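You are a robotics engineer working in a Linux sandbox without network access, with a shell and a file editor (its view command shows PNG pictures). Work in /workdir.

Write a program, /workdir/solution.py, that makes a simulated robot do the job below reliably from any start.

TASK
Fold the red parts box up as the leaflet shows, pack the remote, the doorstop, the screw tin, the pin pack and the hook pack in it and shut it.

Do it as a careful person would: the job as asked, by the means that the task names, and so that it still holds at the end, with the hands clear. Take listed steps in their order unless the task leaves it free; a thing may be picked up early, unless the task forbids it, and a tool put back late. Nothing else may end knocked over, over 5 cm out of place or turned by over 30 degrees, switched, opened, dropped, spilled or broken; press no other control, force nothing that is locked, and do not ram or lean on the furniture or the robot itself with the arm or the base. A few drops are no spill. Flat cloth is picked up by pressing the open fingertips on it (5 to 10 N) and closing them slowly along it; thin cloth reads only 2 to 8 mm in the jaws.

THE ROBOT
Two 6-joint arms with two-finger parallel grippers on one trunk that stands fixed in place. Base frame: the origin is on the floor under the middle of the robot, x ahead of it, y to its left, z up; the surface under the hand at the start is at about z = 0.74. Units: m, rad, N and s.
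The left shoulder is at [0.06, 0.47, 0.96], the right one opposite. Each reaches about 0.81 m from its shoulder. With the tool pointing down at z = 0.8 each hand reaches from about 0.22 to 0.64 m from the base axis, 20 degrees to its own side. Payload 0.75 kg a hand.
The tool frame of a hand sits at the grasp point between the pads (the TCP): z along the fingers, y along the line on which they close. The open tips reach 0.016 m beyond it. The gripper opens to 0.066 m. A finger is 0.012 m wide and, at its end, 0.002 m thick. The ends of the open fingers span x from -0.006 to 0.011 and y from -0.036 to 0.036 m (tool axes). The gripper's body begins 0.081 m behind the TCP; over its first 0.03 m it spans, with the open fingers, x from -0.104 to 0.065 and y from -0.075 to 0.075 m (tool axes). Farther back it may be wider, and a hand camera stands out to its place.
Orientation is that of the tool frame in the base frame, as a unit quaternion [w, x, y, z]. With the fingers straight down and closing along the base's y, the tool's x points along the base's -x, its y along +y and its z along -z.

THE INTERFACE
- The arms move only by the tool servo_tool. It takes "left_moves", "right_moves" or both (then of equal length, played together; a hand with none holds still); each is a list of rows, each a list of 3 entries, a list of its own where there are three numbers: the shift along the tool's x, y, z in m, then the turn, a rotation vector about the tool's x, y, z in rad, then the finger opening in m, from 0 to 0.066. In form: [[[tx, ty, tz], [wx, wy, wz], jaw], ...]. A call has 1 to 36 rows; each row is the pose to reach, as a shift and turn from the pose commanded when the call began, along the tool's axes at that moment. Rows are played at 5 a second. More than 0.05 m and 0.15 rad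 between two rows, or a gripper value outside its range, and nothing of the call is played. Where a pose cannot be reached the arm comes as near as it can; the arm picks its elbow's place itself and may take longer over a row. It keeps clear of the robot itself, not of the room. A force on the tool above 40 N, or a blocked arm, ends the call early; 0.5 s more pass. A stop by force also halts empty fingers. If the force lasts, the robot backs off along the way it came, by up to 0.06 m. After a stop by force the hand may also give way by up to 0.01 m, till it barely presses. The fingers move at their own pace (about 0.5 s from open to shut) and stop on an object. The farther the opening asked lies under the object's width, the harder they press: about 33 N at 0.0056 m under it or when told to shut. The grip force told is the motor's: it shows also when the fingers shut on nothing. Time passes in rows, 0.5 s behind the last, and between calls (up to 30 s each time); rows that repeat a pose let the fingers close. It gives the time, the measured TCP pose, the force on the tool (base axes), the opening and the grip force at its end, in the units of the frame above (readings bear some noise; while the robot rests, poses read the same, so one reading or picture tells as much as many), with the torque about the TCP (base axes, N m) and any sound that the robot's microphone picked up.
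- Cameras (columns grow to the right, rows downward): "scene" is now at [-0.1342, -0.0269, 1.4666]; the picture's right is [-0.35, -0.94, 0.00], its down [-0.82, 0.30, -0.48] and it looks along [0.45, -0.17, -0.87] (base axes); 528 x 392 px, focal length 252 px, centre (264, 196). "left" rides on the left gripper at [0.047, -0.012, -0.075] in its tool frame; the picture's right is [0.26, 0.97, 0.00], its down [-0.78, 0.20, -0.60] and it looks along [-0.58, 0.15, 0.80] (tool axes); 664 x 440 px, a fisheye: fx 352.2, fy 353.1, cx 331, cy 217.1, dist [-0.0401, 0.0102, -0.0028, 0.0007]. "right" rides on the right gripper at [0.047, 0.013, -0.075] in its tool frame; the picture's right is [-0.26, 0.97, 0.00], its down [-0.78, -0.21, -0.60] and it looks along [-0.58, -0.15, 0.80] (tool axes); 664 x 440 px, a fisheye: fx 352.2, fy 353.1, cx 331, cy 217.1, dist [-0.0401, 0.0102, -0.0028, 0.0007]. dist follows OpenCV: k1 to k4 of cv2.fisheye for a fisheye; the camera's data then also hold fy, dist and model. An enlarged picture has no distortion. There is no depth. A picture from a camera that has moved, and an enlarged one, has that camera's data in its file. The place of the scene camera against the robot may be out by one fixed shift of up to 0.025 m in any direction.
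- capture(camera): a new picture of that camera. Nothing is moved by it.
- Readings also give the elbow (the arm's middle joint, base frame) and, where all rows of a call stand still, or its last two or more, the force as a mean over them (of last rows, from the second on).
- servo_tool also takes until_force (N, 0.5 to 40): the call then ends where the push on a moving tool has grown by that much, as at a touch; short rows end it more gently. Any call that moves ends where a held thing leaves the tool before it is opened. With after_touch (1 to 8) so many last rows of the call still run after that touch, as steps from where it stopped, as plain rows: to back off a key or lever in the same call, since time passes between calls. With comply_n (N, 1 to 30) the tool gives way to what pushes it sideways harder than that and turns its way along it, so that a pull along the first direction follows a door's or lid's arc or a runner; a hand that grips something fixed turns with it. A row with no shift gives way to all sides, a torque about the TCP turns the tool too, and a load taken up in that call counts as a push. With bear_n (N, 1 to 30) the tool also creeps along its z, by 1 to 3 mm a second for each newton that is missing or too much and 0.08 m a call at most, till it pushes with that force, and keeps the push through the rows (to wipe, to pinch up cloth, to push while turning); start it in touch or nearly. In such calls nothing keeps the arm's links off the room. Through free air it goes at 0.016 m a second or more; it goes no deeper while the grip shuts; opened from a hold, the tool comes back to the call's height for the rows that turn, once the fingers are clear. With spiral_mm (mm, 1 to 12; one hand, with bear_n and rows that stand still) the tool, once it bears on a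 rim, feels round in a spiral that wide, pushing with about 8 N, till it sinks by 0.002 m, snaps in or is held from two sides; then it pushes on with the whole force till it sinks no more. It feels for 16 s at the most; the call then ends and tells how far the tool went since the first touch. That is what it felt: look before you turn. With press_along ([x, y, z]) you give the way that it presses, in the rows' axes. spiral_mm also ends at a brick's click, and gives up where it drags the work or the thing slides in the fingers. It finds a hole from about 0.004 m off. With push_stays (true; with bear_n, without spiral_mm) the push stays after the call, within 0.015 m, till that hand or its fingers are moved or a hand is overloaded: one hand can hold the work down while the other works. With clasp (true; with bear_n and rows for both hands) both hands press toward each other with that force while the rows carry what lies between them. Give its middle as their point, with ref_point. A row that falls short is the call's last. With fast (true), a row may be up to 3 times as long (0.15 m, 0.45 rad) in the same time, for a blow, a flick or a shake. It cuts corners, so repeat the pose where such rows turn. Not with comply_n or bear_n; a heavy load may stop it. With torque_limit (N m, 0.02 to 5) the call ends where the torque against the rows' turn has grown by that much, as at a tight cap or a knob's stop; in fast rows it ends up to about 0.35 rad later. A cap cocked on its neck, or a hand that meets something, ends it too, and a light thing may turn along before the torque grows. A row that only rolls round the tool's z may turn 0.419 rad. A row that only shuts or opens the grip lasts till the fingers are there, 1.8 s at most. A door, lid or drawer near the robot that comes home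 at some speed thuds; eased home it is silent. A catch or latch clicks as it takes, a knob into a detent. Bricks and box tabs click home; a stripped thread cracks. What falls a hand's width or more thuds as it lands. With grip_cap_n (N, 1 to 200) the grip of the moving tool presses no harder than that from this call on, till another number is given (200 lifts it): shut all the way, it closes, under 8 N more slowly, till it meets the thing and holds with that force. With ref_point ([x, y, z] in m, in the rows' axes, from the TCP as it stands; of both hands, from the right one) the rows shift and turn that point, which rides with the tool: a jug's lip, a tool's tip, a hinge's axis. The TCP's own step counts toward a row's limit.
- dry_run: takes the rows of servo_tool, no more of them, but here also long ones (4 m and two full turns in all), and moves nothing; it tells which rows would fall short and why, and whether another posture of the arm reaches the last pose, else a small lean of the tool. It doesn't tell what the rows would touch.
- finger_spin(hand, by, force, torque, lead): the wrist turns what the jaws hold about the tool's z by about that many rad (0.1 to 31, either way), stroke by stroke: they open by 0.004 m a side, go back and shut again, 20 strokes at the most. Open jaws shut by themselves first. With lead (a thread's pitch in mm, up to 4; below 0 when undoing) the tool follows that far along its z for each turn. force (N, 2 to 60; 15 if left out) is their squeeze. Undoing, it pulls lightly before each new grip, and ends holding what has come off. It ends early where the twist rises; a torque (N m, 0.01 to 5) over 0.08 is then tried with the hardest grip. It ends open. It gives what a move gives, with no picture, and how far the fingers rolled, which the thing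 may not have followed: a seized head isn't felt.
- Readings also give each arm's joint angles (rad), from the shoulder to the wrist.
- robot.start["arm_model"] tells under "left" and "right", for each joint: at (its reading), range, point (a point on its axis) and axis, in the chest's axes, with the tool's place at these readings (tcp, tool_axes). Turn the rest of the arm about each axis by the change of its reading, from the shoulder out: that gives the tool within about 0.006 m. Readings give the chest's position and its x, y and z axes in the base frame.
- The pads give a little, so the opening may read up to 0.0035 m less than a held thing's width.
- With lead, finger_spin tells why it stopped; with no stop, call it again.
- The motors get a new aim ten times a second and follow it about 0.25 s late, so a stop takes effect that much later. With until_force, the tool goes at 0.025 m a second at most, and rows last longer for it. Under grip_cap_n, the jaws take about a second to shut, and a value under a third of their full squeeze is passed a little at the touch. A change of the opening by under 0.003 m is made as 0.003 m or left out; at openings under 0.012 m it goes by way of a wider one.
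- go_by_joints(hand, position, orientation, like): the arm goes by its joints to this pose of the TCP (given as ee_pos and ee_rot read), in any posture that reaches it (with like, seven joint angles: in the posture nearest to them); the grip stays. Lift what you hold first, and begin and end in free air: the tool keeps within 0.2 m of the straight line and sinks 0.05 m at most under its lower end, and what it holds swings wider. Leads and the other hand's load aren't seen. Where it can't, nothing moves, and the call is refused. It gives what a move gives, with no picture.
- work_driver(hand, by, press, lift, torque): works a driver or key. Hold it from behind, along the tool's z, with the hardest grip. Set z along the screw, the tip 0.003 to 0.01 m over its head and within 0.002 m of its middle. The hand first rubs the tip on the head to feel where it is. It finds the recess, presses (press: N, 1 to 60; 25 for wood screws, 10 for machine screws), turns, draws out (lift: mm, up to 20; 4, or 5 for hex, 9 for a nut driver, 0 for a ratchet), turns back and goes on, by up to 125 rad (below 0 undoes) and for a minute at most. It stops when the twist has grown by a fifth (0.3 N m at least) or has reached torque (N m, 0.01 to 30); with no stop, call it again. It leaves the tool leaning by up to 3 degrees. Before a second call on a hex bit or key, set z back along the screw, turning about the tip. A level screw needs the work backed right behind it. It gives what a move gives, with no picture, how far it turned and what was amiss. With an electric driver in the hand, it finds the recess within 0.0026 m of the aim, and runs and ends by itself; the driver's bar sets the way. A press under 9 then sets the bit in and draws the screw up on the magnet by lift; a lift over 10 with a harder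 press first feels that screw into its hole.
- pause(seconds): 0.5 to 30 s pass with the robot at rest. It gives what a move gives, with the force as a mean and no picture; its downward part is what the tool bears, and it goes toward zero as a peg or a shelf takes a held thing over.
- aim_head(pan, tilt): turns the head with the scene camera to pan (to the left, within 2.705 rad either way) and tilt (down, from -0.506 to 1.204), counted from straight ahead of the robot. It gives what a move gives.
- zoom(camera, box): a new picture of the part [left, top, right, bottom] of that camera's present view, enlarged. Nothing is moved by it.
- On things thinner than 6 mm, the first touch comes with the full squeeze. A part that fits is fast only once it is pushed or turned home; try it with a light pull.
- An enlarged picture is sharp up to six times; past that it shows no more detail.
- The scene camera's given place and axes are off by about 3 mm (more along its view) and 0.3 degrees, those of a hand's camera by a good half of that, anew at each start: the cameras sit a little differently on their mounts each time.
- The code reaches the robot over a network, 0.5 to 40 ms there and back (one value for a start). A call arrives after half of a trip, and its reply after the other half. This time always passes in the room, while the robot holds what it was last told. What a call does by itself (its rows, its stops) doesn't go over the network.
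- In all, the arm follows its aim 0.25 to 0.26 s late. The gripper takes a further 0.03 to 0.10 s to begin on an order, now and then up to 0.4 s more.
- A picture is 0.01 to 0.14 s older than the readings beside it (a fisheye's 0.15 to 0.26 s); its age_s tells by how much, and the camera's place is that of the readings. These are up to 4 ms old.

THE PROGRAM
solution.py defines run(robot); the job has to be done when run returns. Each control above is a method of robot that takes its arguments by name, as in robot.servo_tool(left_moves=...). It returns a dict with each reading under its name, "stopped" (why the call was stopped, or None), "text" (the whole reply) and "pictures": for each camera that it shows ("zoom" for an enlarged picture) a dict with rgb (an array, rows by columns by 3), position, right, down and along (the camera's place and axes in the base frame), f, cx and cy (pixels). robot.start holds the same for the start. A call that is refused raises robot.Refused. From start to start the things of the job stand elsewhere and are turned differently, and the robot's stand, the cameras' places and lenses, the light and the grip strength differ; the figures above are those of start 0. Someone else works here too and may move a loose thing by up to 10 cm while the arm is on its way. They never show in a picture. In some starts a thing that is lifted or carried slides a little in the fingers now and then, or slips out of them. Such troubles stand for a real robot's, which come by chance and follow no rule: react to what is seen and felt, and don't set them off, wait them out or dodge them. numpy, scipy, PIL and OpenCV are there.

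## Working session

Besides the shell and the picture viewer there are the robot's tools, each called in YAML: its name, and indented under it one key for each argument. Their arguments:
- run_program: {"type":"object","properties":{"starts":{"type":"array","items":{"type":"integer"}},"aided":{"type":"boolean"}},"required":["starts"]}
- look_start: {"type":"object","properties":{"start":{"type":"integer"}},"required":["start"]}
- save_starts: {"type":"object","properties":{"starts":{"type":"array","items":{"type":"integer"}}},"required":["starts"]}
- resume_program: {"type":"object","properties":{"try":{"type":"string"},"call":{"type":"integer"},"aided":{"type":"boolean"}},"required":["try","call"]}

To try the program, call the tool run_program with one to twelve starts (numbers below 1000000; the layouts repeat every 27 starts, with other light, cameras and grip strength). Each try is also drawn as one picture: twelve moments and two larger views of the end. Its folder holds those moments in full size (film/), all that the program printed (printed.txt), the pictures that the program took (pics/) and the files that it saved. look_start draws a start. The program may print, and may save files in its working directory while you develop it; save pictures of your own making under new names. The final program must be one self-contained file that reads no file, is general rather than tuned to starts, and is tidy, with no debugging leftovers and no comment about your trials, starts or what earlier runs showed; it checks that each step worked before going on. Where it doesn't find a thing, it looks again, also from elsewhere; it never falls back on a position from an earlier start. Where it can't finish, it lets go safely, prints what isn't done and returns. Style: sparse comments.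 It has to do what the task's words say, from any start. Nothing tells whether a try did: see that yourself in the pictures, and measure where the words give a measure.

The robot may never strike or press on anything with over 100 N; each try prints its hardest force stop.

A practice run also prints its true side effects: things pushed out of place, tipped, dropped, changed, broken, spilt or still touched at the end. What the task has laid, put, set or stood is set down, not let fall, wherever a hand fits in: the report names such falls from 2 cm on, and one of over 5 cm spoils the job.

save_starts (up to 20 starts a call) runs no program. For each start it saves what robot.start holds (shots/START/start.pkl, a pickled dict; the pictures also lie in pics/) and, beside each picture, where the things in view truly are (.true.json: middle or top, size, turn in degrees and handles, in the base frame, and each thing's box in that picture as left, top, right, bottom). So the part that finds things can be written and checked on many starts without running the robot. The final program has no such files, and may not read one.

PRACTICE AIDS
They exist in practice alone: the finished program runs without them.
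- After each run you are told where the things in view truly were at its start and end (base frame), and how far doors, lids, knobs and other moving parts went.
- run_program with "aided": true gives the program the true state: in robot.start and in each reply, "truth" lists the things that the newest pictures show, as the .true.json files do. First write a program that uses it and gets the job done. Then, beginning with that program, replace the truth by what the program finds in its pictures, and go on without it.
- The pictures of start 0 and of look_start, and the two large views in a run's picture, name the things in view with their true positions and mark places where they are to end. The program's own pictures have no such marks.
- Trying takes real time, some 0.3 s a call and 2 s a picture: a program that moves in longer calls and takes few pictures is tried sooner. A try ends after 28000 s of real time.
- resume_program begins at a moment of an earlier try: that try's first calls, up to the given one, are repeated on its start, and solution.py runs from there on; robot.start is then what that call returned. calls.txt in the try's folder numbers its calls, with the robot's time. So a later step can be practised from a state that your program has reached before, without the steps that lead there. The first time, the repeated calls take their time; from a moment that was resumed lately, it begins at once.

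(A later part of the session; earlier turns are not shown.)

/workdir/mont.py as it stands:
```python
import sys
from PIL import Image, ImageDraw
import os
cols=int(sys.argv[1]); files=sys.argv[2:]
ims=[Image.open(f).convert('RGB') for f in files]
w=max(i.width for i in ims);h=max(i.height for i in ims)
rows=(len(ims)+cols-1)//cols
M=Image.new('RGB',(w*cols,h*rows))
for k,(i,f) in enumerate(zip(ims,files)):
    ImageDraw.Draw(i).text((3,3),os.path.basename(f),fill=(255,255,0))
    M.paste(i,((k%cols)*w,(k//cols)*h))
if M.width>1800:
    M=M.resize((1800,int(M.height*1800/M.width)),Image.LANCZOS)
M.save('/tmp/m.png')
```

```bash
cd /workdir; cut -c1-210 runs/041_start4/printed.txt | head -90; tail -4 runs/041_start4/trace.txt | cut -c1-200
```

```text
right True
right True
right True
right True
right True
right True
right True
right True
right True
B [ 0.4007 -0.176 ] -5.995210982329792 9 [0.2 0.3 0.4 0.2 0.5 0.3] [  0.  -4.   0.  -9.  28. -39.   0.   0.  -1.   1.  -2. -10.   0.  -0.  -1.  -0.   9.   0.  -6.  -9.  13. -13.]
left True
left True
left True
left True
left True
left True
left True
left True
B [ 0.3993 -0.1755] -5.851859147868643 17 [0.2 0.4 0.7 0.3 0.4 0.3] [-0. -2.  0.  8. 28. 15. -0.  0.  0. -2.  0. -4.  1.  0.  1.  1. -1.  0.  8. -4.  2. 11.]
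scene shift [-0.0062  0.0084 -0.0077] [-0.0129  0.3088 -0.3324]
CHECKPOINT cal call 59
touch                  anchor [-3.2 -9.9  1.3] rot [0.1 0.3 0. ] Fz 26.5 w 0.0658 0.0 | [0.404, -0.175, 0.741] -6/0 
pinch -2.5 0 0.0602    anchor [-3.3 -9.2  1.4] rot [ 0.2  0.7 -0.1] Fz 28.0 w 0.0616 12.1 | [0.404, -0.175, 0.741] -6/0 
want 46/36/0.0569      anchor [-1.8 -5.6  2.6] rot [-0.3  0.5  0.6] Fz 29.8 w 0.0515 4.9 | [0.408, -0.175, 0.741] -6/0 near=37
pinch -1.0 18 0.0580   anchor [-1.2 -7.9  1.4] rot [-0.   0.1 -0.1] Fz 21.0 w 0.0498 7.7 | [0.411, -0.175, 0.741] -6/0 near=15
want 64/36/0.0514      anchor [-1.  -8.9  2.2] rot [-0.4  0.1  0.3] Fz 27.6 w 0.0482 7.8 | [0.411, -0.175, 0.741] -6/0 near=52
pinch -1.0 28 0.0540   anchor [ -1.2 -10.3   1.2] rot [-0.2  0.2  0. ] Fz 21.7 w 0.0476 6.9 | [0.413, -0.175, 0.741] -6/0 near=22
want 74/36/0.0457      anchor [ -0.8 -10.8   2.3] rot [-0.7  0.3  0.3] Fz 27.5 w 0.0454 6.7 | [0.413, -0.175, 0.741] -6/0 near=59
pinch -1.0 30 0.0527   anchor [ -1.5 -11.8   1.4] rot [-0.2  0.3 -0.1] Fz 20.1 w 0.0454 7.3 | [0.415, -0.176, 0.741] -6/0 near=26
STOP 76 servo_tool stopped in row 16 (right hand): the held thing left the tool; the commanded pose is now the measured one
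want 115/40/0.0156     anchor [ -0.2 -14.4   2.2] rot [-1.2  0.1 -0.3] Fz 17.4 w 0.0129 0.0 | [0.415, -0.176, 0.741] -6/0 near=111
left                   anchor [  2.7 -13.6 128.6] rot [-1.3 -1.  -0.2] Fz -5.4 w 0.047 0.1 | [0.421, -0.176, 0.742] -6/0 near=59
[0.421, -0.176, 0.742] -6/0 near=59
touch                  anchor [ -2.  -33.6   1.4] rot [-0.2  0.3  0.1] Fz 25.2 w 0.0655 0.1 | [0.421, -0.176, 0.741] -6/0 near=59
STOP 86 servo_tool stopped in row 18 (right hand): the held thing left the tool; the commanded pose is now the measured one
want 138/40/0.0202     anchor [  0.7 -33.2   2.6] rot [-1.1  0.5  0.2] Fz 16.3 w 0.016 0.0 | [0.444, -0.179, 0.741] -8/0 near=115
left                   anchor [  2.8 -37.3 128.4] rot [-1.5 -0.8  0.1] Fz -6.8 w 0.0636 0.0 | [0.456, -0.182, 0.742] -9/0 near=73
[0.456, -0.182, 0.742] -9/0 near=73
touch                  anchor [ -1.8 -45.3   1.2] rot [-0.1  0.3 -0.1] Fz 27.4 w 0.065 0.1 | [0.456, -0.182, 0.741] -9/0 near=73
STOP 98 servo_tool stopped in row 15 (right hand): the held thing left the tool; the commanded pose is now the measured one
want 138/40/0.0282     anchor [ -0.6 -47.    1.9] rot [-0.8 -0.   0.5] Fz 18.2 w 0.0266 2.0 | [0.457, -0.182, 0.741] -9/0 near=142 nbe=-16 nfe=-16
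left                   anchor [  0.7 -49.8 127. ] rot [-1.5 -0.  -0.2] Fz -6.3 w 0.065 0.1 | [0.467, -0.185, 0.742] -9/0 near=83 nbe=-3 nfe=-3
[0.467, -0.185, 0.742] -9/0 near=83 nbe=-3 nfe=-3
touch                  anchor [ 0.2 -8.   1.7] rot [ 0.3 -0.1  0. ] Fz 21.9 w 0.0658 0.1 | [0.401, -0.252, 0.741] 1/0 near=83
pinch -2.5 0 0.0602    anchor [ 0.2 -8.4  1.8] rot [ 0.5 -0.1  0.1] Fz 15.2 w 0.0585 11.9 | [0.401, -0.252, 0.741] 1/0 near=83
want 45/36/0.0547      anchor [ 1.2 -8.4  1.2] rot [-1.2  0.3 -0.2] Fz 18.3 w 0.0434 0.0 | [0.399, -0.252, 0.741] 1/0 near=83
left                   anchor [ -0.9  -6.7 116.3] rot [-0.2  0.1  0. ] Fz -5.1 w 0.0644 0.1 | [0.398, -0.252, 0.742] 1/0 near=83
[0.398, -0.252, 0.742] 1/0 near=83
touch                  anchor [-3.1 -7.4  1.6] rot [0.3 0.4 0.2] Fz 23.4 w 0.0647 0.4 | [0.398, -0.252, 0.741] 1/0 near=83
pinch -2.0 0 0.0602    anchor [-3.  -7.6  1.7] rot [0.3 0.4 0.2] Fz 15.8 w 0.058 12.4 | [0.398, -0.252, 0.741] 1/0 far=1 near=83
want 44/36/0.0545      anchor [-1.7 -7.6  1.3] rot [-0.7  0.3 -0.2] Fz 20.2 w 0.0434 0.1 | [0.395, -0.252, 0.741] 1/0 near=83 nfe=-3
left                   anchor [ -2.9  -7.4 115.5] rot [-0.4  0.1  0.2] Fz -6.0 w 0.0661 0.1 | [0.393, -0.253, 0.742] 1/0 near=83
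[0.393, -0.253, 0.742] 1/0 near=83
touch                  anchor [ 1.5 -7.9  1.6] rot [ 0.3 -0.6 -0.3] Fz 21.4 w 0.065 0.0 | [0.393, -0.253, 0.741] 1/0 near=83
pinch -3.0 0 0.0605    anchor [ 1.6 -6.   1.8] rot [ 0.7 -0.5 -0.3] Fz 14.4 w 0.0577 12.7 | [0.395, -0.252, 0.741] 1/0 far=1 near=83
want 44/36/0.0545      anchor [ 3.3 -6.8  1.1] rot [-0.6  0.2 -0.9] Fz 18.1 w 0.0476 0.1 | [0.389, -0.253, 0.741] 0/0 far=2 near=83
left                   anchor [  0.1  -6.5 116.5] rot [-0.1 -0.1 -0. ] Fz -5.7 w 0.0655 0.0 | [0.387, -0.253, 0.742] 1/0 far=2 near=83
[0.387, -0.253, 0.742] 1/0 far=2 near=83
touch                  anchor [-0.6 -8.7  1.6] rot [-0.1 -0.   0.2] Fz 22.7 w 0.0647 0.0 | [0.387, -0.253, 0.741] 1/0 far=2 near=83
pinch -2.5 2 0.0603    anchor [-0.8 -8.1  1.9] rot [0.5 0.2 0.2] Fz 16.0 w 0.0588 12.2 | [0.388, -0.253, 0.741] 0/0 far=3 near=83
want 46/36/0.0551      anchor [ 1.1 -6.7  1.4] rot [-0.6  0.4 -0.6] Fz 17.9 w 0.0498 9.7 | [0.38, -0.254, 0.741] 0/0 far=38 near=83
pinch -1.0 18 0.0551   anchor [  0.7 -10.1   1.5] rot [-0.5 -0.2  0.5] Fz 21.4 w 0.0498 7.2 | [0.377, -0.255, 0.742] 0/0 far=13 near=83
want 62/36/0.0498      anchor [  1.  -10.5   1.4] rot [-0.7 -0.3  0.1] Fz 12.2 w 0.0484 6.9 | [0.377, -0.255, 0.741] 0/0 far=51 near=83
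pinch -1.0 26 0.0517   anchor [ -0.3 -11.6   1.8] rot [-0.7 -0.2  0.3] Fz 20.4 w 0.0473 6.7 | [0.376, -0.255, 0.742] 0/0 far=21 near=83
want 70/36/0.0454      anchor [ -0.  -12.    1.5] rot [-0.5 -0.4  0.2] Fz 14.2 w 0.0456 7.0 | [0.376, -0.255, 0.741] 0/0 far=58 near=83
pinch -1.0 30 0.0498   anchor [ -5.  -13.8   1.5] rot [-0.7  0.1  0.4] Fz 21.2 w 0.0465 5.4 | [0.374, -0.255, 0.742] 0/0 far=25 near=83
want 74/36/0.0431      anchor [ -4.5 -14.3   1.7] rot [-0.4  0.1  0.6] Fz 12.5 w 0.0437 7.5 | [0.374, -0.255, 0.741] 0/0 far=63 near=83 nfe=-3
pinch -1.0 30 0.0498   anchor [ -6.4 -15.7   1.7] rot [-1.1  0.1  0.5] Fz 22.7 w 0.0454 3.2 | [0.372, -0.256, 0.742] 1/0 far=29 near=83
want 74/36/0.0431      anchor [ -6.3 -15.6   1.4] rot [-0.5  0.2  0.6] Fz 17.2 w 0.0406 7.5 | [0.373, -0.256, 0.741] 1/0 far=69 near=83 nfe=-3
pinch -1.0 30 0.0498   anchor [ -7.1 -16.    1.7] rot [-1.4 -0.   0.6] Fz 22.3 w 0.042 5.2 | [0.373, -0.256, 0.741] 1/0 far=33 near=83
want 115/40/0.0131     anchor [ -7.1 -16.5   1. ] rot [-0.7  0.5  0.9] Fz 31.4 w 0.0165 10.7 | [0.373, -0.257, 0.741] 1/0 far=106 near=83 nfe=-3
left                   anchor [ -0.4  -8.1 118.4] rot [-0.5 -0.  -0. ] Fz -5.1 w 0.0442 0.1 | [0.376, -0.258, 0.742] 1/0 far=55 near=83
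[0.376, -0.258, 0.742] 1/0 far=55 near=83
touch                  anchor [ -2.7 -30.3   1.5] rot [0.1 0.3 0.3] Fz 22.4 w 0.0655 0.0 | [0.376, -0.258, 0.741] 1/0 far=55 near=83 nfe=-3
want 138/40/0.0184     anchor [ -1.9 -33.    1.3] rot [-0.5  0.3  0.3] Fz 23.3 w 0.0182 3.7 | [0.373, -0.259, 0.741] 1/0 far=138 fbe=-7 ffe=-7 near=83 nfe=-3
left                   anchor [ -2.2 -31.2 119.5] rot [0.  0.4 0. ] Fz -5.5 w 0.065 0.0 | [0.371, -0.259, 0.742] 1/0 far=80 near=83 nfe=-3
[0.371, -0.259, 0.742] 1/0 far=80 near=83 nfe=-3
CHECKPOINT walls call 190
hold     t=316 l tip [-71.3 189.4   4.1] off [-4.   3.1  1.1] rot [ 0.6  0.4 -0. ] F [-2.8  5.6 24.2] w 0.0036 1.4
   TRUTH box [0.395, -0.254, 0.742] yaw 180.0 tilt 0; right front ear=-3; right side=82; right back ear=-3; left side=80
   grip 0.002 [2.5 0.4 5.3] [0.395, -0.254, 0.742] 0/0 near=90 nbe=-3 nfe=-3 D405 [-0.0454 -0.999  -0.    ]
[0.397, -0.254, 0.742] 0/0 near=84 nbe=90 nfe=-3
hold     t=340 l tip [-71.2 189.8   3.9] off [-3.7  2.6  0.9] rot [0.7 0.4 0. ] F [-3.8  7.5 23.1] w 0.0031 0.4
   grip 0.002 [-6.4 -2.2  2.3] [0.397, -0.254, 0.742] 0/0 far=90 nfe=-3 D405 [-0.0035  1.      0.    ]
[0.398, -0.254, 0.742] 0/0 far=80 fbe=89 nbe=90 nfe=-3
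hold     t=362 l tip [-71.3 189.7   3.9] off [-3.3  2.2  0.9] rot [ 0.7  0.3 -0. ] F [-3.2  4.7 21. ] w 0.0028 0.1
   grip 0.0022 [-2.5 -1.2  3.9] [0.398, -0.254, 0.742] 0/0 far=90 fbe=89 near=84 nfe=-3 D405 [-0.0035 -1.      0.    ]
[0.4, -0.254, 0.742] 1/0 far=80 fbe=89 ffe=86 front=-1 inner=1 near=84 nbe=90 nfe=-3
hold     t=384 l tip [-72.1 189.6   3.8] off [-2.9  1.8  0.8] rot [0.6 0.3 0.1] F [-1.4  3.6 21.4] w 0.0028 0.1
Traceback (most recent call last):
214 t=381 servo r n=22 p=[ 471. -164.  796.] z=[-0.07  0.02 -1.  ] w=0.0022 19.5 F=[-11.8, -7.8, 1.6] | [0.4, -0.254, 0.742] 1/0 far=85 fbe=89 ffe=92 front=-1 inner=1 near=84 nfe=-3
215 t=383 servo r n=3 p=[ 471. -163.  796.] z=[-0.07  0.02 -1.  ] w=0.0252 0.1 F=[-2.4, -1.5, 1.0] | [0.4, -0.254, 0.742] 1/0 far=80 fbe=89 ffe=86 front=-1 inner=1 near=84 nfe=-3
216 t=384 servo r n=4 p=[ 476. -165.  872.] z=[-0.08  0.02 -1.  ] w=0.0252 0.1 F=[1.2, 0.7, -6.2] | [0.4, -0.254, 0.742] 1/0 far=80 fbe=89 ffe=86 front=-1 inner=1 near=84 nbe=90 nfe=-3
218 t=386 servo l n=6 p=[322. -71. 860.] z=[ 0.13 -0.26 -0.96] w=0.0031 0.0 F=[0.4, -1.7, -6.4] | [0.401, -0.254, 0.742] 1/0 far=80 fbe=89 ffe=86 front=-1 near=84 nbe=90 nfe=-3
```

```bash
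cd /workdir; ls runs/041_start4/pics | sort -V | tail -8; python3 mont.py 2 $(ls runs/041_start4/pics/*zoom.png | sort -V | tail -n 4)
```

```text
229_zoom.json
229_zoom.png
238_zoom.json
238_zoom.png
248_zoom.json
248_zoom.png
257_zoom.json
257_zoom.png
```

View /tmp/m.png

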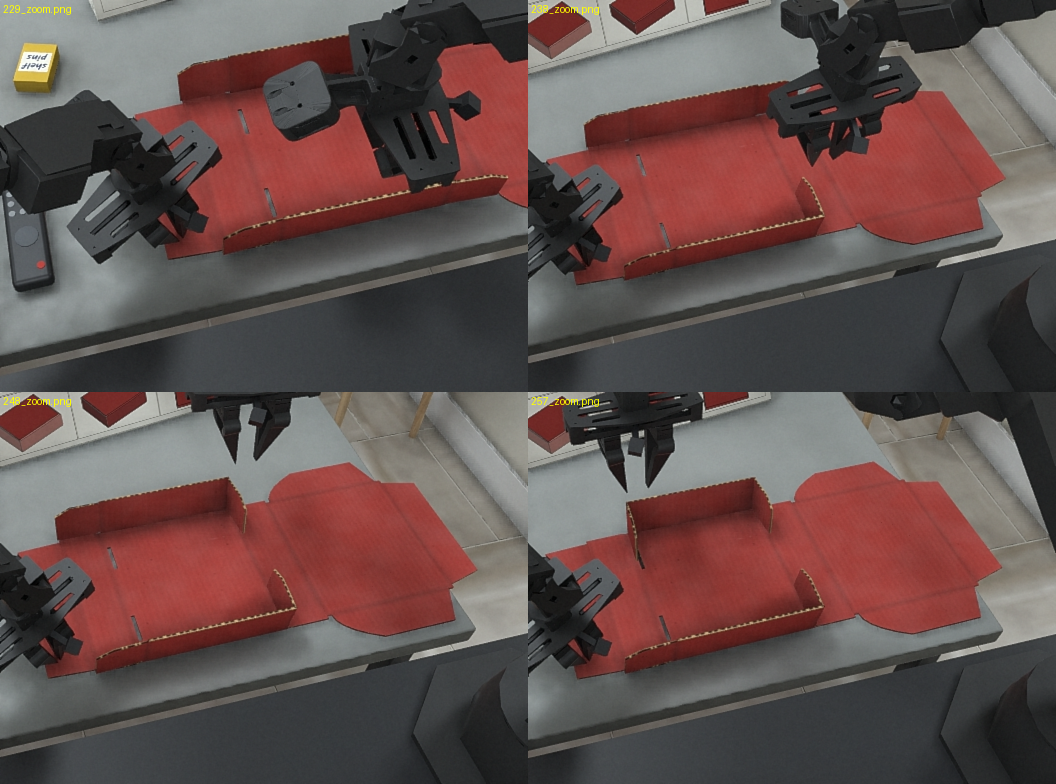

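```bash
cd /workdir && ls && wc -l src/*.py dev/dbg.py dev/e18.py && cat src/10_geom.py src/20_arm.py
```

```text
__pycache__
dev
go.sh
last.sh
mont.py
pics
rect.py
runs
shots
solution.py
src
start0
  158 src/10_geom.py
  275 src/20_arm.py
  116 src/30_blank.py
   61 src/35_survey.py
   49 src/40_box.py
  270 src/50_fold.py
   87 dev/dbg.py
   30 dev/e18.py
 1046 total
import re

import cv2
import numpy as np
from scipy import ndimage
from scipy.spatial.transform import Rotation

TABLE = 0.74
OPEN = 0.066
TIP = 0.016
GAP = 0.002
PAD_SLOPE = np.tan(np.radians(5.5))
EX, EY, EZ = np.eye(3)
inv = np.linalg.inv
norm = np.linalg.norm


class Failed(Exception):
    pass


class Stopped(Failed):
    pass


def skew(a):
    return np.array([[0, -a[2], a[1]], [a[2], 0, -a[0]], [-a[1], a[0], 0]])


def rotvec(v):
    a = norm(v)
    if a < 1e-12:
        return np.eye(3)
    k = skew(np.asarray(v) / a)
    return np.eye(3) + np.sin(a) * k + (1 - np.cos(a)) * k @ k


def logrot(R):
    return Rotation.from_matrix(R).as_rotvec()


def turn(axis, degrees):
    return rotvec(np.asarray(axis, float) * np.radians(degrees))


def pose(p=(0, 0, 0), R=np.eye(3)):
    M = np.eye(4)
    M[:3, :3] = R
    M[:3, 3] = p
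    return M


def about(point, axis, degrees):
    R = turn(axis, degrees)
    return pose(point - R @ point, R)


def apply(M, X):
    return np.asarray(X) @ M[:3, :3].T + M[:3, 3]


def unit(v):
    return np.asarray(v, float) / norm(v)


def axes(z, y):
    z = unit(z)
    y = unit(y - z * np.dot(y, z))
    return np.c_[np.cross(y, z), y, z]


def flat_pose(x, y, yaw):
    return pose([x, y, TABLE], rotvec([0, 0, yaw]))


def yaw_of(M):
    return np.arctan2(M[1, 0], M[0, 0])


def cosd(a):
    return np.cos(np.radians(a))


def sind(a):
    return np.sin(np.radians(a))


def wrap(a, period=2 * np.pi):
    return (a + period / 2) % period - period / 2


def fit(off, x, soft, steps=4):
    """Gauss-Newton on off(x) = (residuals, prior terms); residuals beyond soft count less."""
    x = np.array(x, float)
    for _ in range(steps):
        r, prior = off(x)
        both = np.r_[r, prior]
        J = np.array([np.concatenate(off(x + d)) - both for d in np.eye(len(x)) * 1e-5]).T / 1e-5
        weight = np.r_[1 / (1 + (r / soft) ** 2), np.ones(len(prior))]
        information = J.T @ (J * weight[:, None])
        x -= np.linalg.solve(information + 1e-6 * np.eye(len(x)), J.T @ (weight * both))
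    return x, off(x)[0], information


DOWN = axes(-EZ, EY)


class View:
    """A picture with its camera."""

    def __init__(self, pic):
        self.rgb = pic['rgb']
        U, _, V = np.linalg.svd(np.c_[pic['right'], pic['down'], pic['along']])
        self.M = pose(pic['position'], U @ V)
        self.f = np.array([pic['f'], pic.get('fy', pic['f'])])
        self.c = np.array([pic['cx'], pic['cy']])
        self.k = pic['dist'] if pic.get('model') == 'fisheye' else None
        f = self.rgb.astype(np.float32)
        self.lum = f.mean(2)
        self.red = cv2.GaussianBlur(f[..., 0] - (f[..., 1] + f[..., 2]) / 2, (0, 0), 0.7)

    def bend(self, t):
        k, t2 = self.k, t * t
        return t * (1 + t2 * (k[0] + t2 * (k[1] + t2 * (k[2] + t2 * k[3]))))

    def project(self, X, M=None):
        M = self.M if M is None else M
        d = (X - M[:3, 3]) @ M[:3, :3]
        if self.k is None:
            s = 1 / np.maximum(d[..., 2], 1e-3)
        else:
            r = np.maximum(np.hypot(d[..., 0], d[..., 1]), 1e-9)
            s = self.bend(np.minimum(np.arctan2(r, d[..., 2]), 1.6)) / r
        return d[..., :2] * s[..., None] * self.f + self.c

    def rays(self, uv):
        m = (np.asarray(uv, float) - self.c) / self.f
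        r = np.maximum(norm(m, axis=-1, keepdims=True), 1e-9)
        t = np.arctan(r) if self.k is None else r
        for _ in range(0 if self.k is None else 6):
            t = t + r - self.bend(t)
        return np.concatenate([m / r * np.sin(t), np.cos(t)], -1) @ self.M[:3, :3].T

    def on_plane(self, uv, z):
        d = self.rays(uv)
        return self.M[:3, 3] + d * (z - self.M[2, 3]) / d[..., 2:]

    def holds(self, uv, margin=0):
        h, w = self.lum.shape
        return (uv[..., 0] > margin) & (uv[..., 0] < w - margin) & (uv[..., 1] > margin) & (uv[..., 1] < h - margin)

    def warp(self, X):
        uv = self.project(X).astype(np.float32)
        return cv2.remap(self.rgb, uv[..., 0] - 0.5, uv[..., 1] - 0.5, cv2.INTER_LINEAR), self.holds(uv, 1)


def sample(image, uv):
    return ndimage.map_coordinates(image, [uv[..., 1] - 0.5, uv[..., 0] - 0.5], order=1, mode='nearest')


JOINTS = [0, 1, 3, 4, 5, 6]
STRAIGHT = 0.3
STIFFNESS = np.array([50, 265, 227, 60, 70, 20])
NO_PUSH = np.zeros(6)
# Joint offsets, tool shift and turn, base shift and turn, sag under gravity.
ERROR_SPREAD = np.array([.02, .015, .015, .04, .04, .03] + [.003] * 3 + [.015] * 3 + [.01] * 3 + [.006] * 3
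                        + [.03, .03, .12, .12])


def finger_outline():
    """Points on the outline of the open fingers, with the way along it and the way out."""
    rows = []
    for side in (-1, 1):
        for back in np.arange(0.002, 0.023, 0.002):
            y = side * (0.0325 + back * PAD_SLOPE)
            rows.append([[-0.0005 - 0.35 * back, y, TIP - back], [0.35, -side * PAD_SLOPE, 1], -EX])
            rows.append([[0.009 + 0.32 * back, y, TIP - back], [-0.32, -side * PAD_SLOPE, 1], EX])
        rows += [[[x, side * 0.0326, 0.015], EX, EZ] for x in np.arange(0, 0.007, 0.001)]
    return np.array(rows).transpose(1, 0, 2)


def across_edge(view, M, X, along, out):
    """Pixels of edge points and their outward normals in the picture."""
    uv = view.project(X, M)
    d = view.project(X + 1e-3 * along, M) - uv
    n = np.c_[d[:, 1], -d[:, 0]] / (norm(d, axis=1)[:, None] + 1e-9)
    return uv, n * np.sign(((view.project(X + 1e-3 * out, M) - uv) * n).sum(1))[:, None]


def mount_error(view):
    """How far a hand's camera sits from its given place, from the open fingers in its picture."""
    X, along, out = finger_outline()
    lum, shift = cv2.GaussianBlur(view.lum, (0, 0), 0.7), np.zeros(3)
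    for reach in (16, 10, 6, 4, 3):
        uv, n = across_edge(view, pose(shift) @ view.mount, X, along, out)
        s = np.arange(-reach - 1, reach + 1.1, 0.25)
        line = sample(lum, uv[:, None] + s[None, :, None] * n[:, None])
        rise = line[:, 8:] - line[:, :-8]
        contrast = rise / (line[:, :-8] + 30)
        rise[abs(np.arange(rise.shape[1]) - contrast.argmax(1)[:, None]) > 6] = 0
        found, good = uv + s[rise.argmax(1) + 4, None] * n, contrast.max(1) > 0.25
        shift, left, _ = fit(lambda x: (((view.project(X, pose(x) @ view.mount) - found) * n).sum(1)[good], x / 0.001),
                             shift, reach / 5, 2)
    return shift if (abs(left) < 0.8).sum() > 0.7 * len(X) else None


class Arm:
    """Kinematics of one arm, with the errors of its readings and the lag of its soft joints."""

    def __init__(self, name, start):
        m = start['arm_model'][name]
        chest = np.array(start['chest position'])
        self.name = name
        self.at = np.array(m['at'])[JOINTS]
        self.points = np.array(m['point'])[JOINTS] + chest
        self.axes = np.array([unit(m['axis'][j]) for j in JOINTS])
        self.limits = np.array(m['range'])[JOINTS]
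        self.cross = [(skew(a), skew(a) @ skew(a)) for a in self.axes]
        U, _, V = np.linalg.svd(np.array(m['tool_axes']).T)
        self.home = pose(np.array(m['tcp']) + chest, U @ V)
        self.error = np.zeros(len(ERROR_SPREAD))
        self.lag = np.array([[0, .0022], [.045, .012], [.026, .008], [.03, .003], [.035, .003], [0, .003]])
        self.lag_notes = []
        self.mount_errors = []
        self.slide = np.zeros(6)
        self.trim = np.zeros(6)
        self.read(start)
        self.jaw = min(max(self.width, 0), OPEN)
        self.restart()

    def read(self, reply):
        self.q = np.array(reply[self.name + '_joint angles'])[JOINTS]
        w, x, y, z = reply[self.name + '_ee_rot']
        self.reading = pose(reply[self.name + '_ee_pos'], Rotation.from_quat([x, y, z, w]).as_matrix())
        M, J, _, _ = self.chain(self.q)
        off = np.r_[self.reading[:3, 3] - M[:3, 3], 0.1 * logrot(self.reading[:3, :3] @ M[:3, :3].T)]
        J[3:] *= 0.1
        self.q = self.q + np.linalg.solve(J.T @ J + 0.03 * np.eye(6), J.T @ off)
        self.width = reply[self.name + '_grip_width']
        self.squeeze = reply[self.name + '_finger_force']
        self.force = np.array(reply[self.name + '_ft_force'])
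        self.torque = np.array(reply[self.name + '_wrist_torque'])

    def restart(self):
        self.command = self.reading.copy()
        self.q_goal = self.q.copy()
        self.goal = self.where()
        self.push = NO_PUSH

    def chain(self, q):
        R, p = np.eye(3), np.zeros(3)
        A, P = np.empty((6, 3)), np.empty((6, 3))
        for j, d in enumerate(q - self.at):
            A[j], P[j] = R @ self.axes[j], R @ self.points[j] + p
            R = R @ (np.eye(3) + np.sin(d) * self.cross[j][0] + (1 - np.cos(d)) * self.cross[j][1])
            p = P[j] - R @ self.points[j]
        M = pose(p, R) @ self.home
        return M, np.r_[np.cross(A, M[:3, 3] - P).T, A.T], A, P

    def levers(self, q):
        M, _, A, P = self.chain(q)
        d = M[:3, 3] - 0.12 * M[:3, 2] - P
        d[1] = 0.7 * d[1] + 0.6 * (P[2] - P[1])
        return (A[:, 1] * d[:, 0] - A[:, 0] * d[:, 1]) * [0, 1, 1, 1, 1, 0]

    def true_pose(self, q, error=None, levers=None):
        e = self.error if error is None else error
        levers = self.levers(q) if levers is None else levers
        M = self.chain(q + e[:6] + np.r_[0, e[18:], 0] * levers)[0] @ pose(e[6:9], rotvec(e[9:12]))
        R = rotvec(e[15:18])
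        return pose(e[12:15] + self.points[1] - R @ self.points[1], R) @ M

    def where(self):
        return self.true_pose(self.q)

    def camera(self, view):
        return pose(np.median(self.mount_errors or [np.zeros(3)], axis=0)) @ view.mount

    def solve(self, M, q):
        """Joint readings at which the tool truly is at M, and by how much that falls short."""
        for _ in range(40):
            F = self.true_pose(q)
            off = np.r_[M[:3, 3] - F[:3, 3], 0.3 * logrot(M[:3, :3] @ F[:3, :3].T)]
            miss = norm(off)
            if miss < 5e-5:
                break
            J = self.chain(q + self.error[:6])[1]
            J[3:] *= 0.3
            step = np.linalg.solve(J.T @ J + (1e-6 + 0.02 * miss ** 2) * np.eye(6), J.T @ off)
            q = np.clip(q + step * min(1, 0.4 / abs(step).max()), self.limits[:, 0], self.limits[:, 1])
        return q, miss

    def posture(self, way):
        """Joints in which to begin a way of poses, and its ease: below zero where it cannot be followed."""
        d = way[0][:3, 3] - self.points[0]
        q = np.array([np.arctan2(d[1], d[0]) * self.axes[0, 2], 0.6, 1.5, 0, 1, 0])
        R = self.chain(q)[0][:3, :3].T @ way[0][:3, :3]
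        q[5] = np.arctan2(R[1, 0] - R[0, 1], R[0, 0] + R[1, 1]) * np.sign(self.axes[5] @ self.home[:3, 2])
        first, ease = None, 1
        for M in way[:1] + [M for A, B in zip(way, way[1:]) for M in between(A, B, 0.04, 0.2)]:
            q, miss = self.solve(M, q)
            first = q if first is None else first
            room = np.minimum(q - self.limits[:, 0], self.limits[:, 1] - q).min()
            ease = min(ease, room, q[2] - STRAIGHT) if miss < 0.001 else min(ease, -0.1 - miss)
            if ease < -0.1:
                break
        return first, ease

    def aim(self, q, slide, push=NO_PUSH):
        """The command that brings the joints to q while the tool pushes with a force and a torque."""
        bent = self.chain(q)[1].T @ push / STIFFNESS
        return self.chain(q - self.lag[:, 0] * self.levers(q) + self.lag[:, 1] * slide + self.trim + bent)[0]

    def note_lag(self):
        """Refit gravity sag and friction from where a free move came to rest."""
        X = np.c_[self.levers(self.q_goal), -self.slide]
        self.lag_notes.append((X, self.q - self.q_goal - self.trim + (X * self.lag).sum(1), self.lag.copy()))
        X, y, lags = map(np.array, zip(*self.lag_notes))
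        weight = 0.004 / np.array([0.015, 0.003])
        for j in range(6):
            A = np.r_[X[:, j], np.diag(weight)]
            self.lag[j] = np.linalg.lstsq(A, np.r_[y[:, j], weight * lags[0, j]], rcond=None)[0]


def between(A, B, step, twist, least=1):
    d = logrot(A[:3, :3].T @ B[:3, :3])
    n = max(1, int(np.ceil(max(norm(B[:3, 3] - A[:3, 3]) / step, norm(d) / twist, least) - 1e-6)))
    return [pose(A[:3, 3] + (B[:3, 3] - A[:3, 3]) * k / n, A[:3, :3] @ rotvec(d * k / n)) for k in range(1, n + 1)]


class Rig:
    """The robot, moved in true poses."""

    def __init__(self, robot):
        self.robot = robot
        self.left, self.right = self.arms = [Arm(name, robot.start) for name in ('left', 'right')]
        self.clock = robot.start['clock']
        self.scene_shift = np.eye(4)
        self.sounds = []

    def read(self, reply):
        self.reply = reply
        self.clock = reply['clock']
        for arm in self.arms:
            arm.read(reply)
        return reply

    def travel(self, arm, M, q):
        """Free move by the joints to M, in the posture nearest to q."""
        q, miss = arm.solve(M, q)
        if miss > 0.002:
            raise Failed('a pose is out of reach')
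        arm.slide, arm.trim = np.clip((q - arm.q) / 0.02, -1, 1), np.zeros(6)
        aim = arm.aim(q, arm.slide)
        x, y, z, w = Rotation.from_matrix(aim[:3, :3]).as_quat()
        self.read(self.robot.go_by_joints(hand=arm.name, position=aim[:3, 3].tolist(), orientation=[w, x, y, z],
                                          like=np.insert(q, 2, 0).tolist()))
        arm.command, arm.goal, arm.q_goal = aim, M, q

    def plan(self, arm, way, step, twist):
        rows, A, jaw, q, slide, push = [], arm.goal, arm.jaw, arm.q_goal, arm.slide, arm.push
        for item in way:
            B, to_jaw, to_push = (*item, NO_PUSH)[:3] if isinstance(item, tuple) else (item, jaw, NO_PUSH)
            line = between(A, B, step, twist, norm(to_push[:3] - push[:3]) / 7)
            for k, M in enumerate(line):
                q_next, miss = arm.solve(M, q)
                if miss > 0.004:
                    raise Failed('a pose is out of reach')
                slide = np.clip(slide * 0.985 + (q_next - q) / 0.003, -1, 1)
                q, t = q_next, (k + 1) / len(line)
                now = push + (to_push - push) * t
                rows.append((arm.aim(q, slide, now), np.clip(jaw + (to_jaw - jaw) * t, 0, OPEN), M, q, slide, now))
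            A, jaw, push = B, to_jaw, to_push
        return rows

    def move(self, arm, way, step=0.015, twist=0.08, carrying=False, **options):
        """Lead the tool through poses or (pose, opening, push) tuples."""
        rows = self.plan(arm, way, step, twist)
        while rows:
            part, back = rows[:36], inv(arm.command)
            moves = [[(back @ r[0])[:3, 3].tolist(), logrot((back @ r[0])[:3, :3]).tolist(), float(r[1])] for r in part]
            why = self.read(self.robot.servo_tool(**{arm.name + '_moves': moves}, **options))['stopped']
            arm.command, arm.jaw, arm.goal, arm.q_goal, arm.slide, arm.push = part[-1]
            rows = rows[36:]
            if why and (carrying or 'left the tool' not in why):
                arm.restart()
                raise Stopped(why)
            if why:
                done = int(re.search(r'row (\d+)', why).group(1))
                arm.command, row = arm.reading.copy(), part[done - 1]
                rows = [(M, *row[1:]) for M in between(arm.command, row[0], 0.015, 0.08)] + part[done:] + rows

    def settle(self, arm, within=0.001, tries=3):
        """In free air: trim the aim until the tool rests at its goal."""
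        for _ in range(tries):
            if norm(apply(arm.where(), EZ * TIP) - apply(arm.goal, EZ * TIP)) < within:
                return
            off = arm.q_goal - arm.q
            arm.trim = np.clip(arm.trim + 0.8 * off, -0.02, 0.02)
            arm.slide = np.clip(arm.slide + off / 0.003, -1, 1)
            self.move(arm, [arm.goal])

    def hand_view(self, arm):
        view = View(self.robot.capture(camera=arm.name)['pictures'][arm.name])
        view.arm, view.q = arm, arm.q.copy()
        view.mount = inv(arm.chain(arm.q)[0]) @ view.M
        if arm.width > OPEN - 0.0005 and len(arm.mount_errors) < 9:
            arm.mount_errors += [e for e in [mount_error(view)] if e is not None]
        view.M = arm.where() @ arm.camera(view)
        return view

    def aim_head(self, X):
        d = X - self.robot.start['pictures']['scene']['position']
        self.read(self.robot.aim_head(pan=float(np.arctan2(d[1], d[0])), tilt=float(np.arctan2(-d[2], norm(d[:2])))))
        return self.scene_view()

    def scene_view(self):
        self.wide = View(self.robot.capture(camera='scene')['pictures']['scene'])
        self.wide.M = self.scene_shift @ self.wide.M
        self.wide.given = inv(self.scene_shift) @ self.wide.M
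        return self.wide

    def zoom(self, X, margin=4):
        """Enlarged scene picture that holds the points X."""
        uv = self.wide.project(np.asarray(X), self.scene_shift @ self.wide.given)
        h, w = self.wide.lum.shape
        half = min(max(np.max(np.ptp(uv, axis=0) / [w, h]) / 2 + margin / w, 1 / 12), 0.5) * np.array([w, h])
        middle = np.clip((uv.min(0) + uv.max(0)) / 2, half, [w, h] - half)
        self.last = self.robot.zoom(camera='scene', box=[int(round(v)) for v in (*(middle - half), *(middle + half))])
        view = View(self.last['pictures']['zoom'])
        view.arm, view.given = None, view.M
        view.M = self.scene_shift @ view.M
        return view
```

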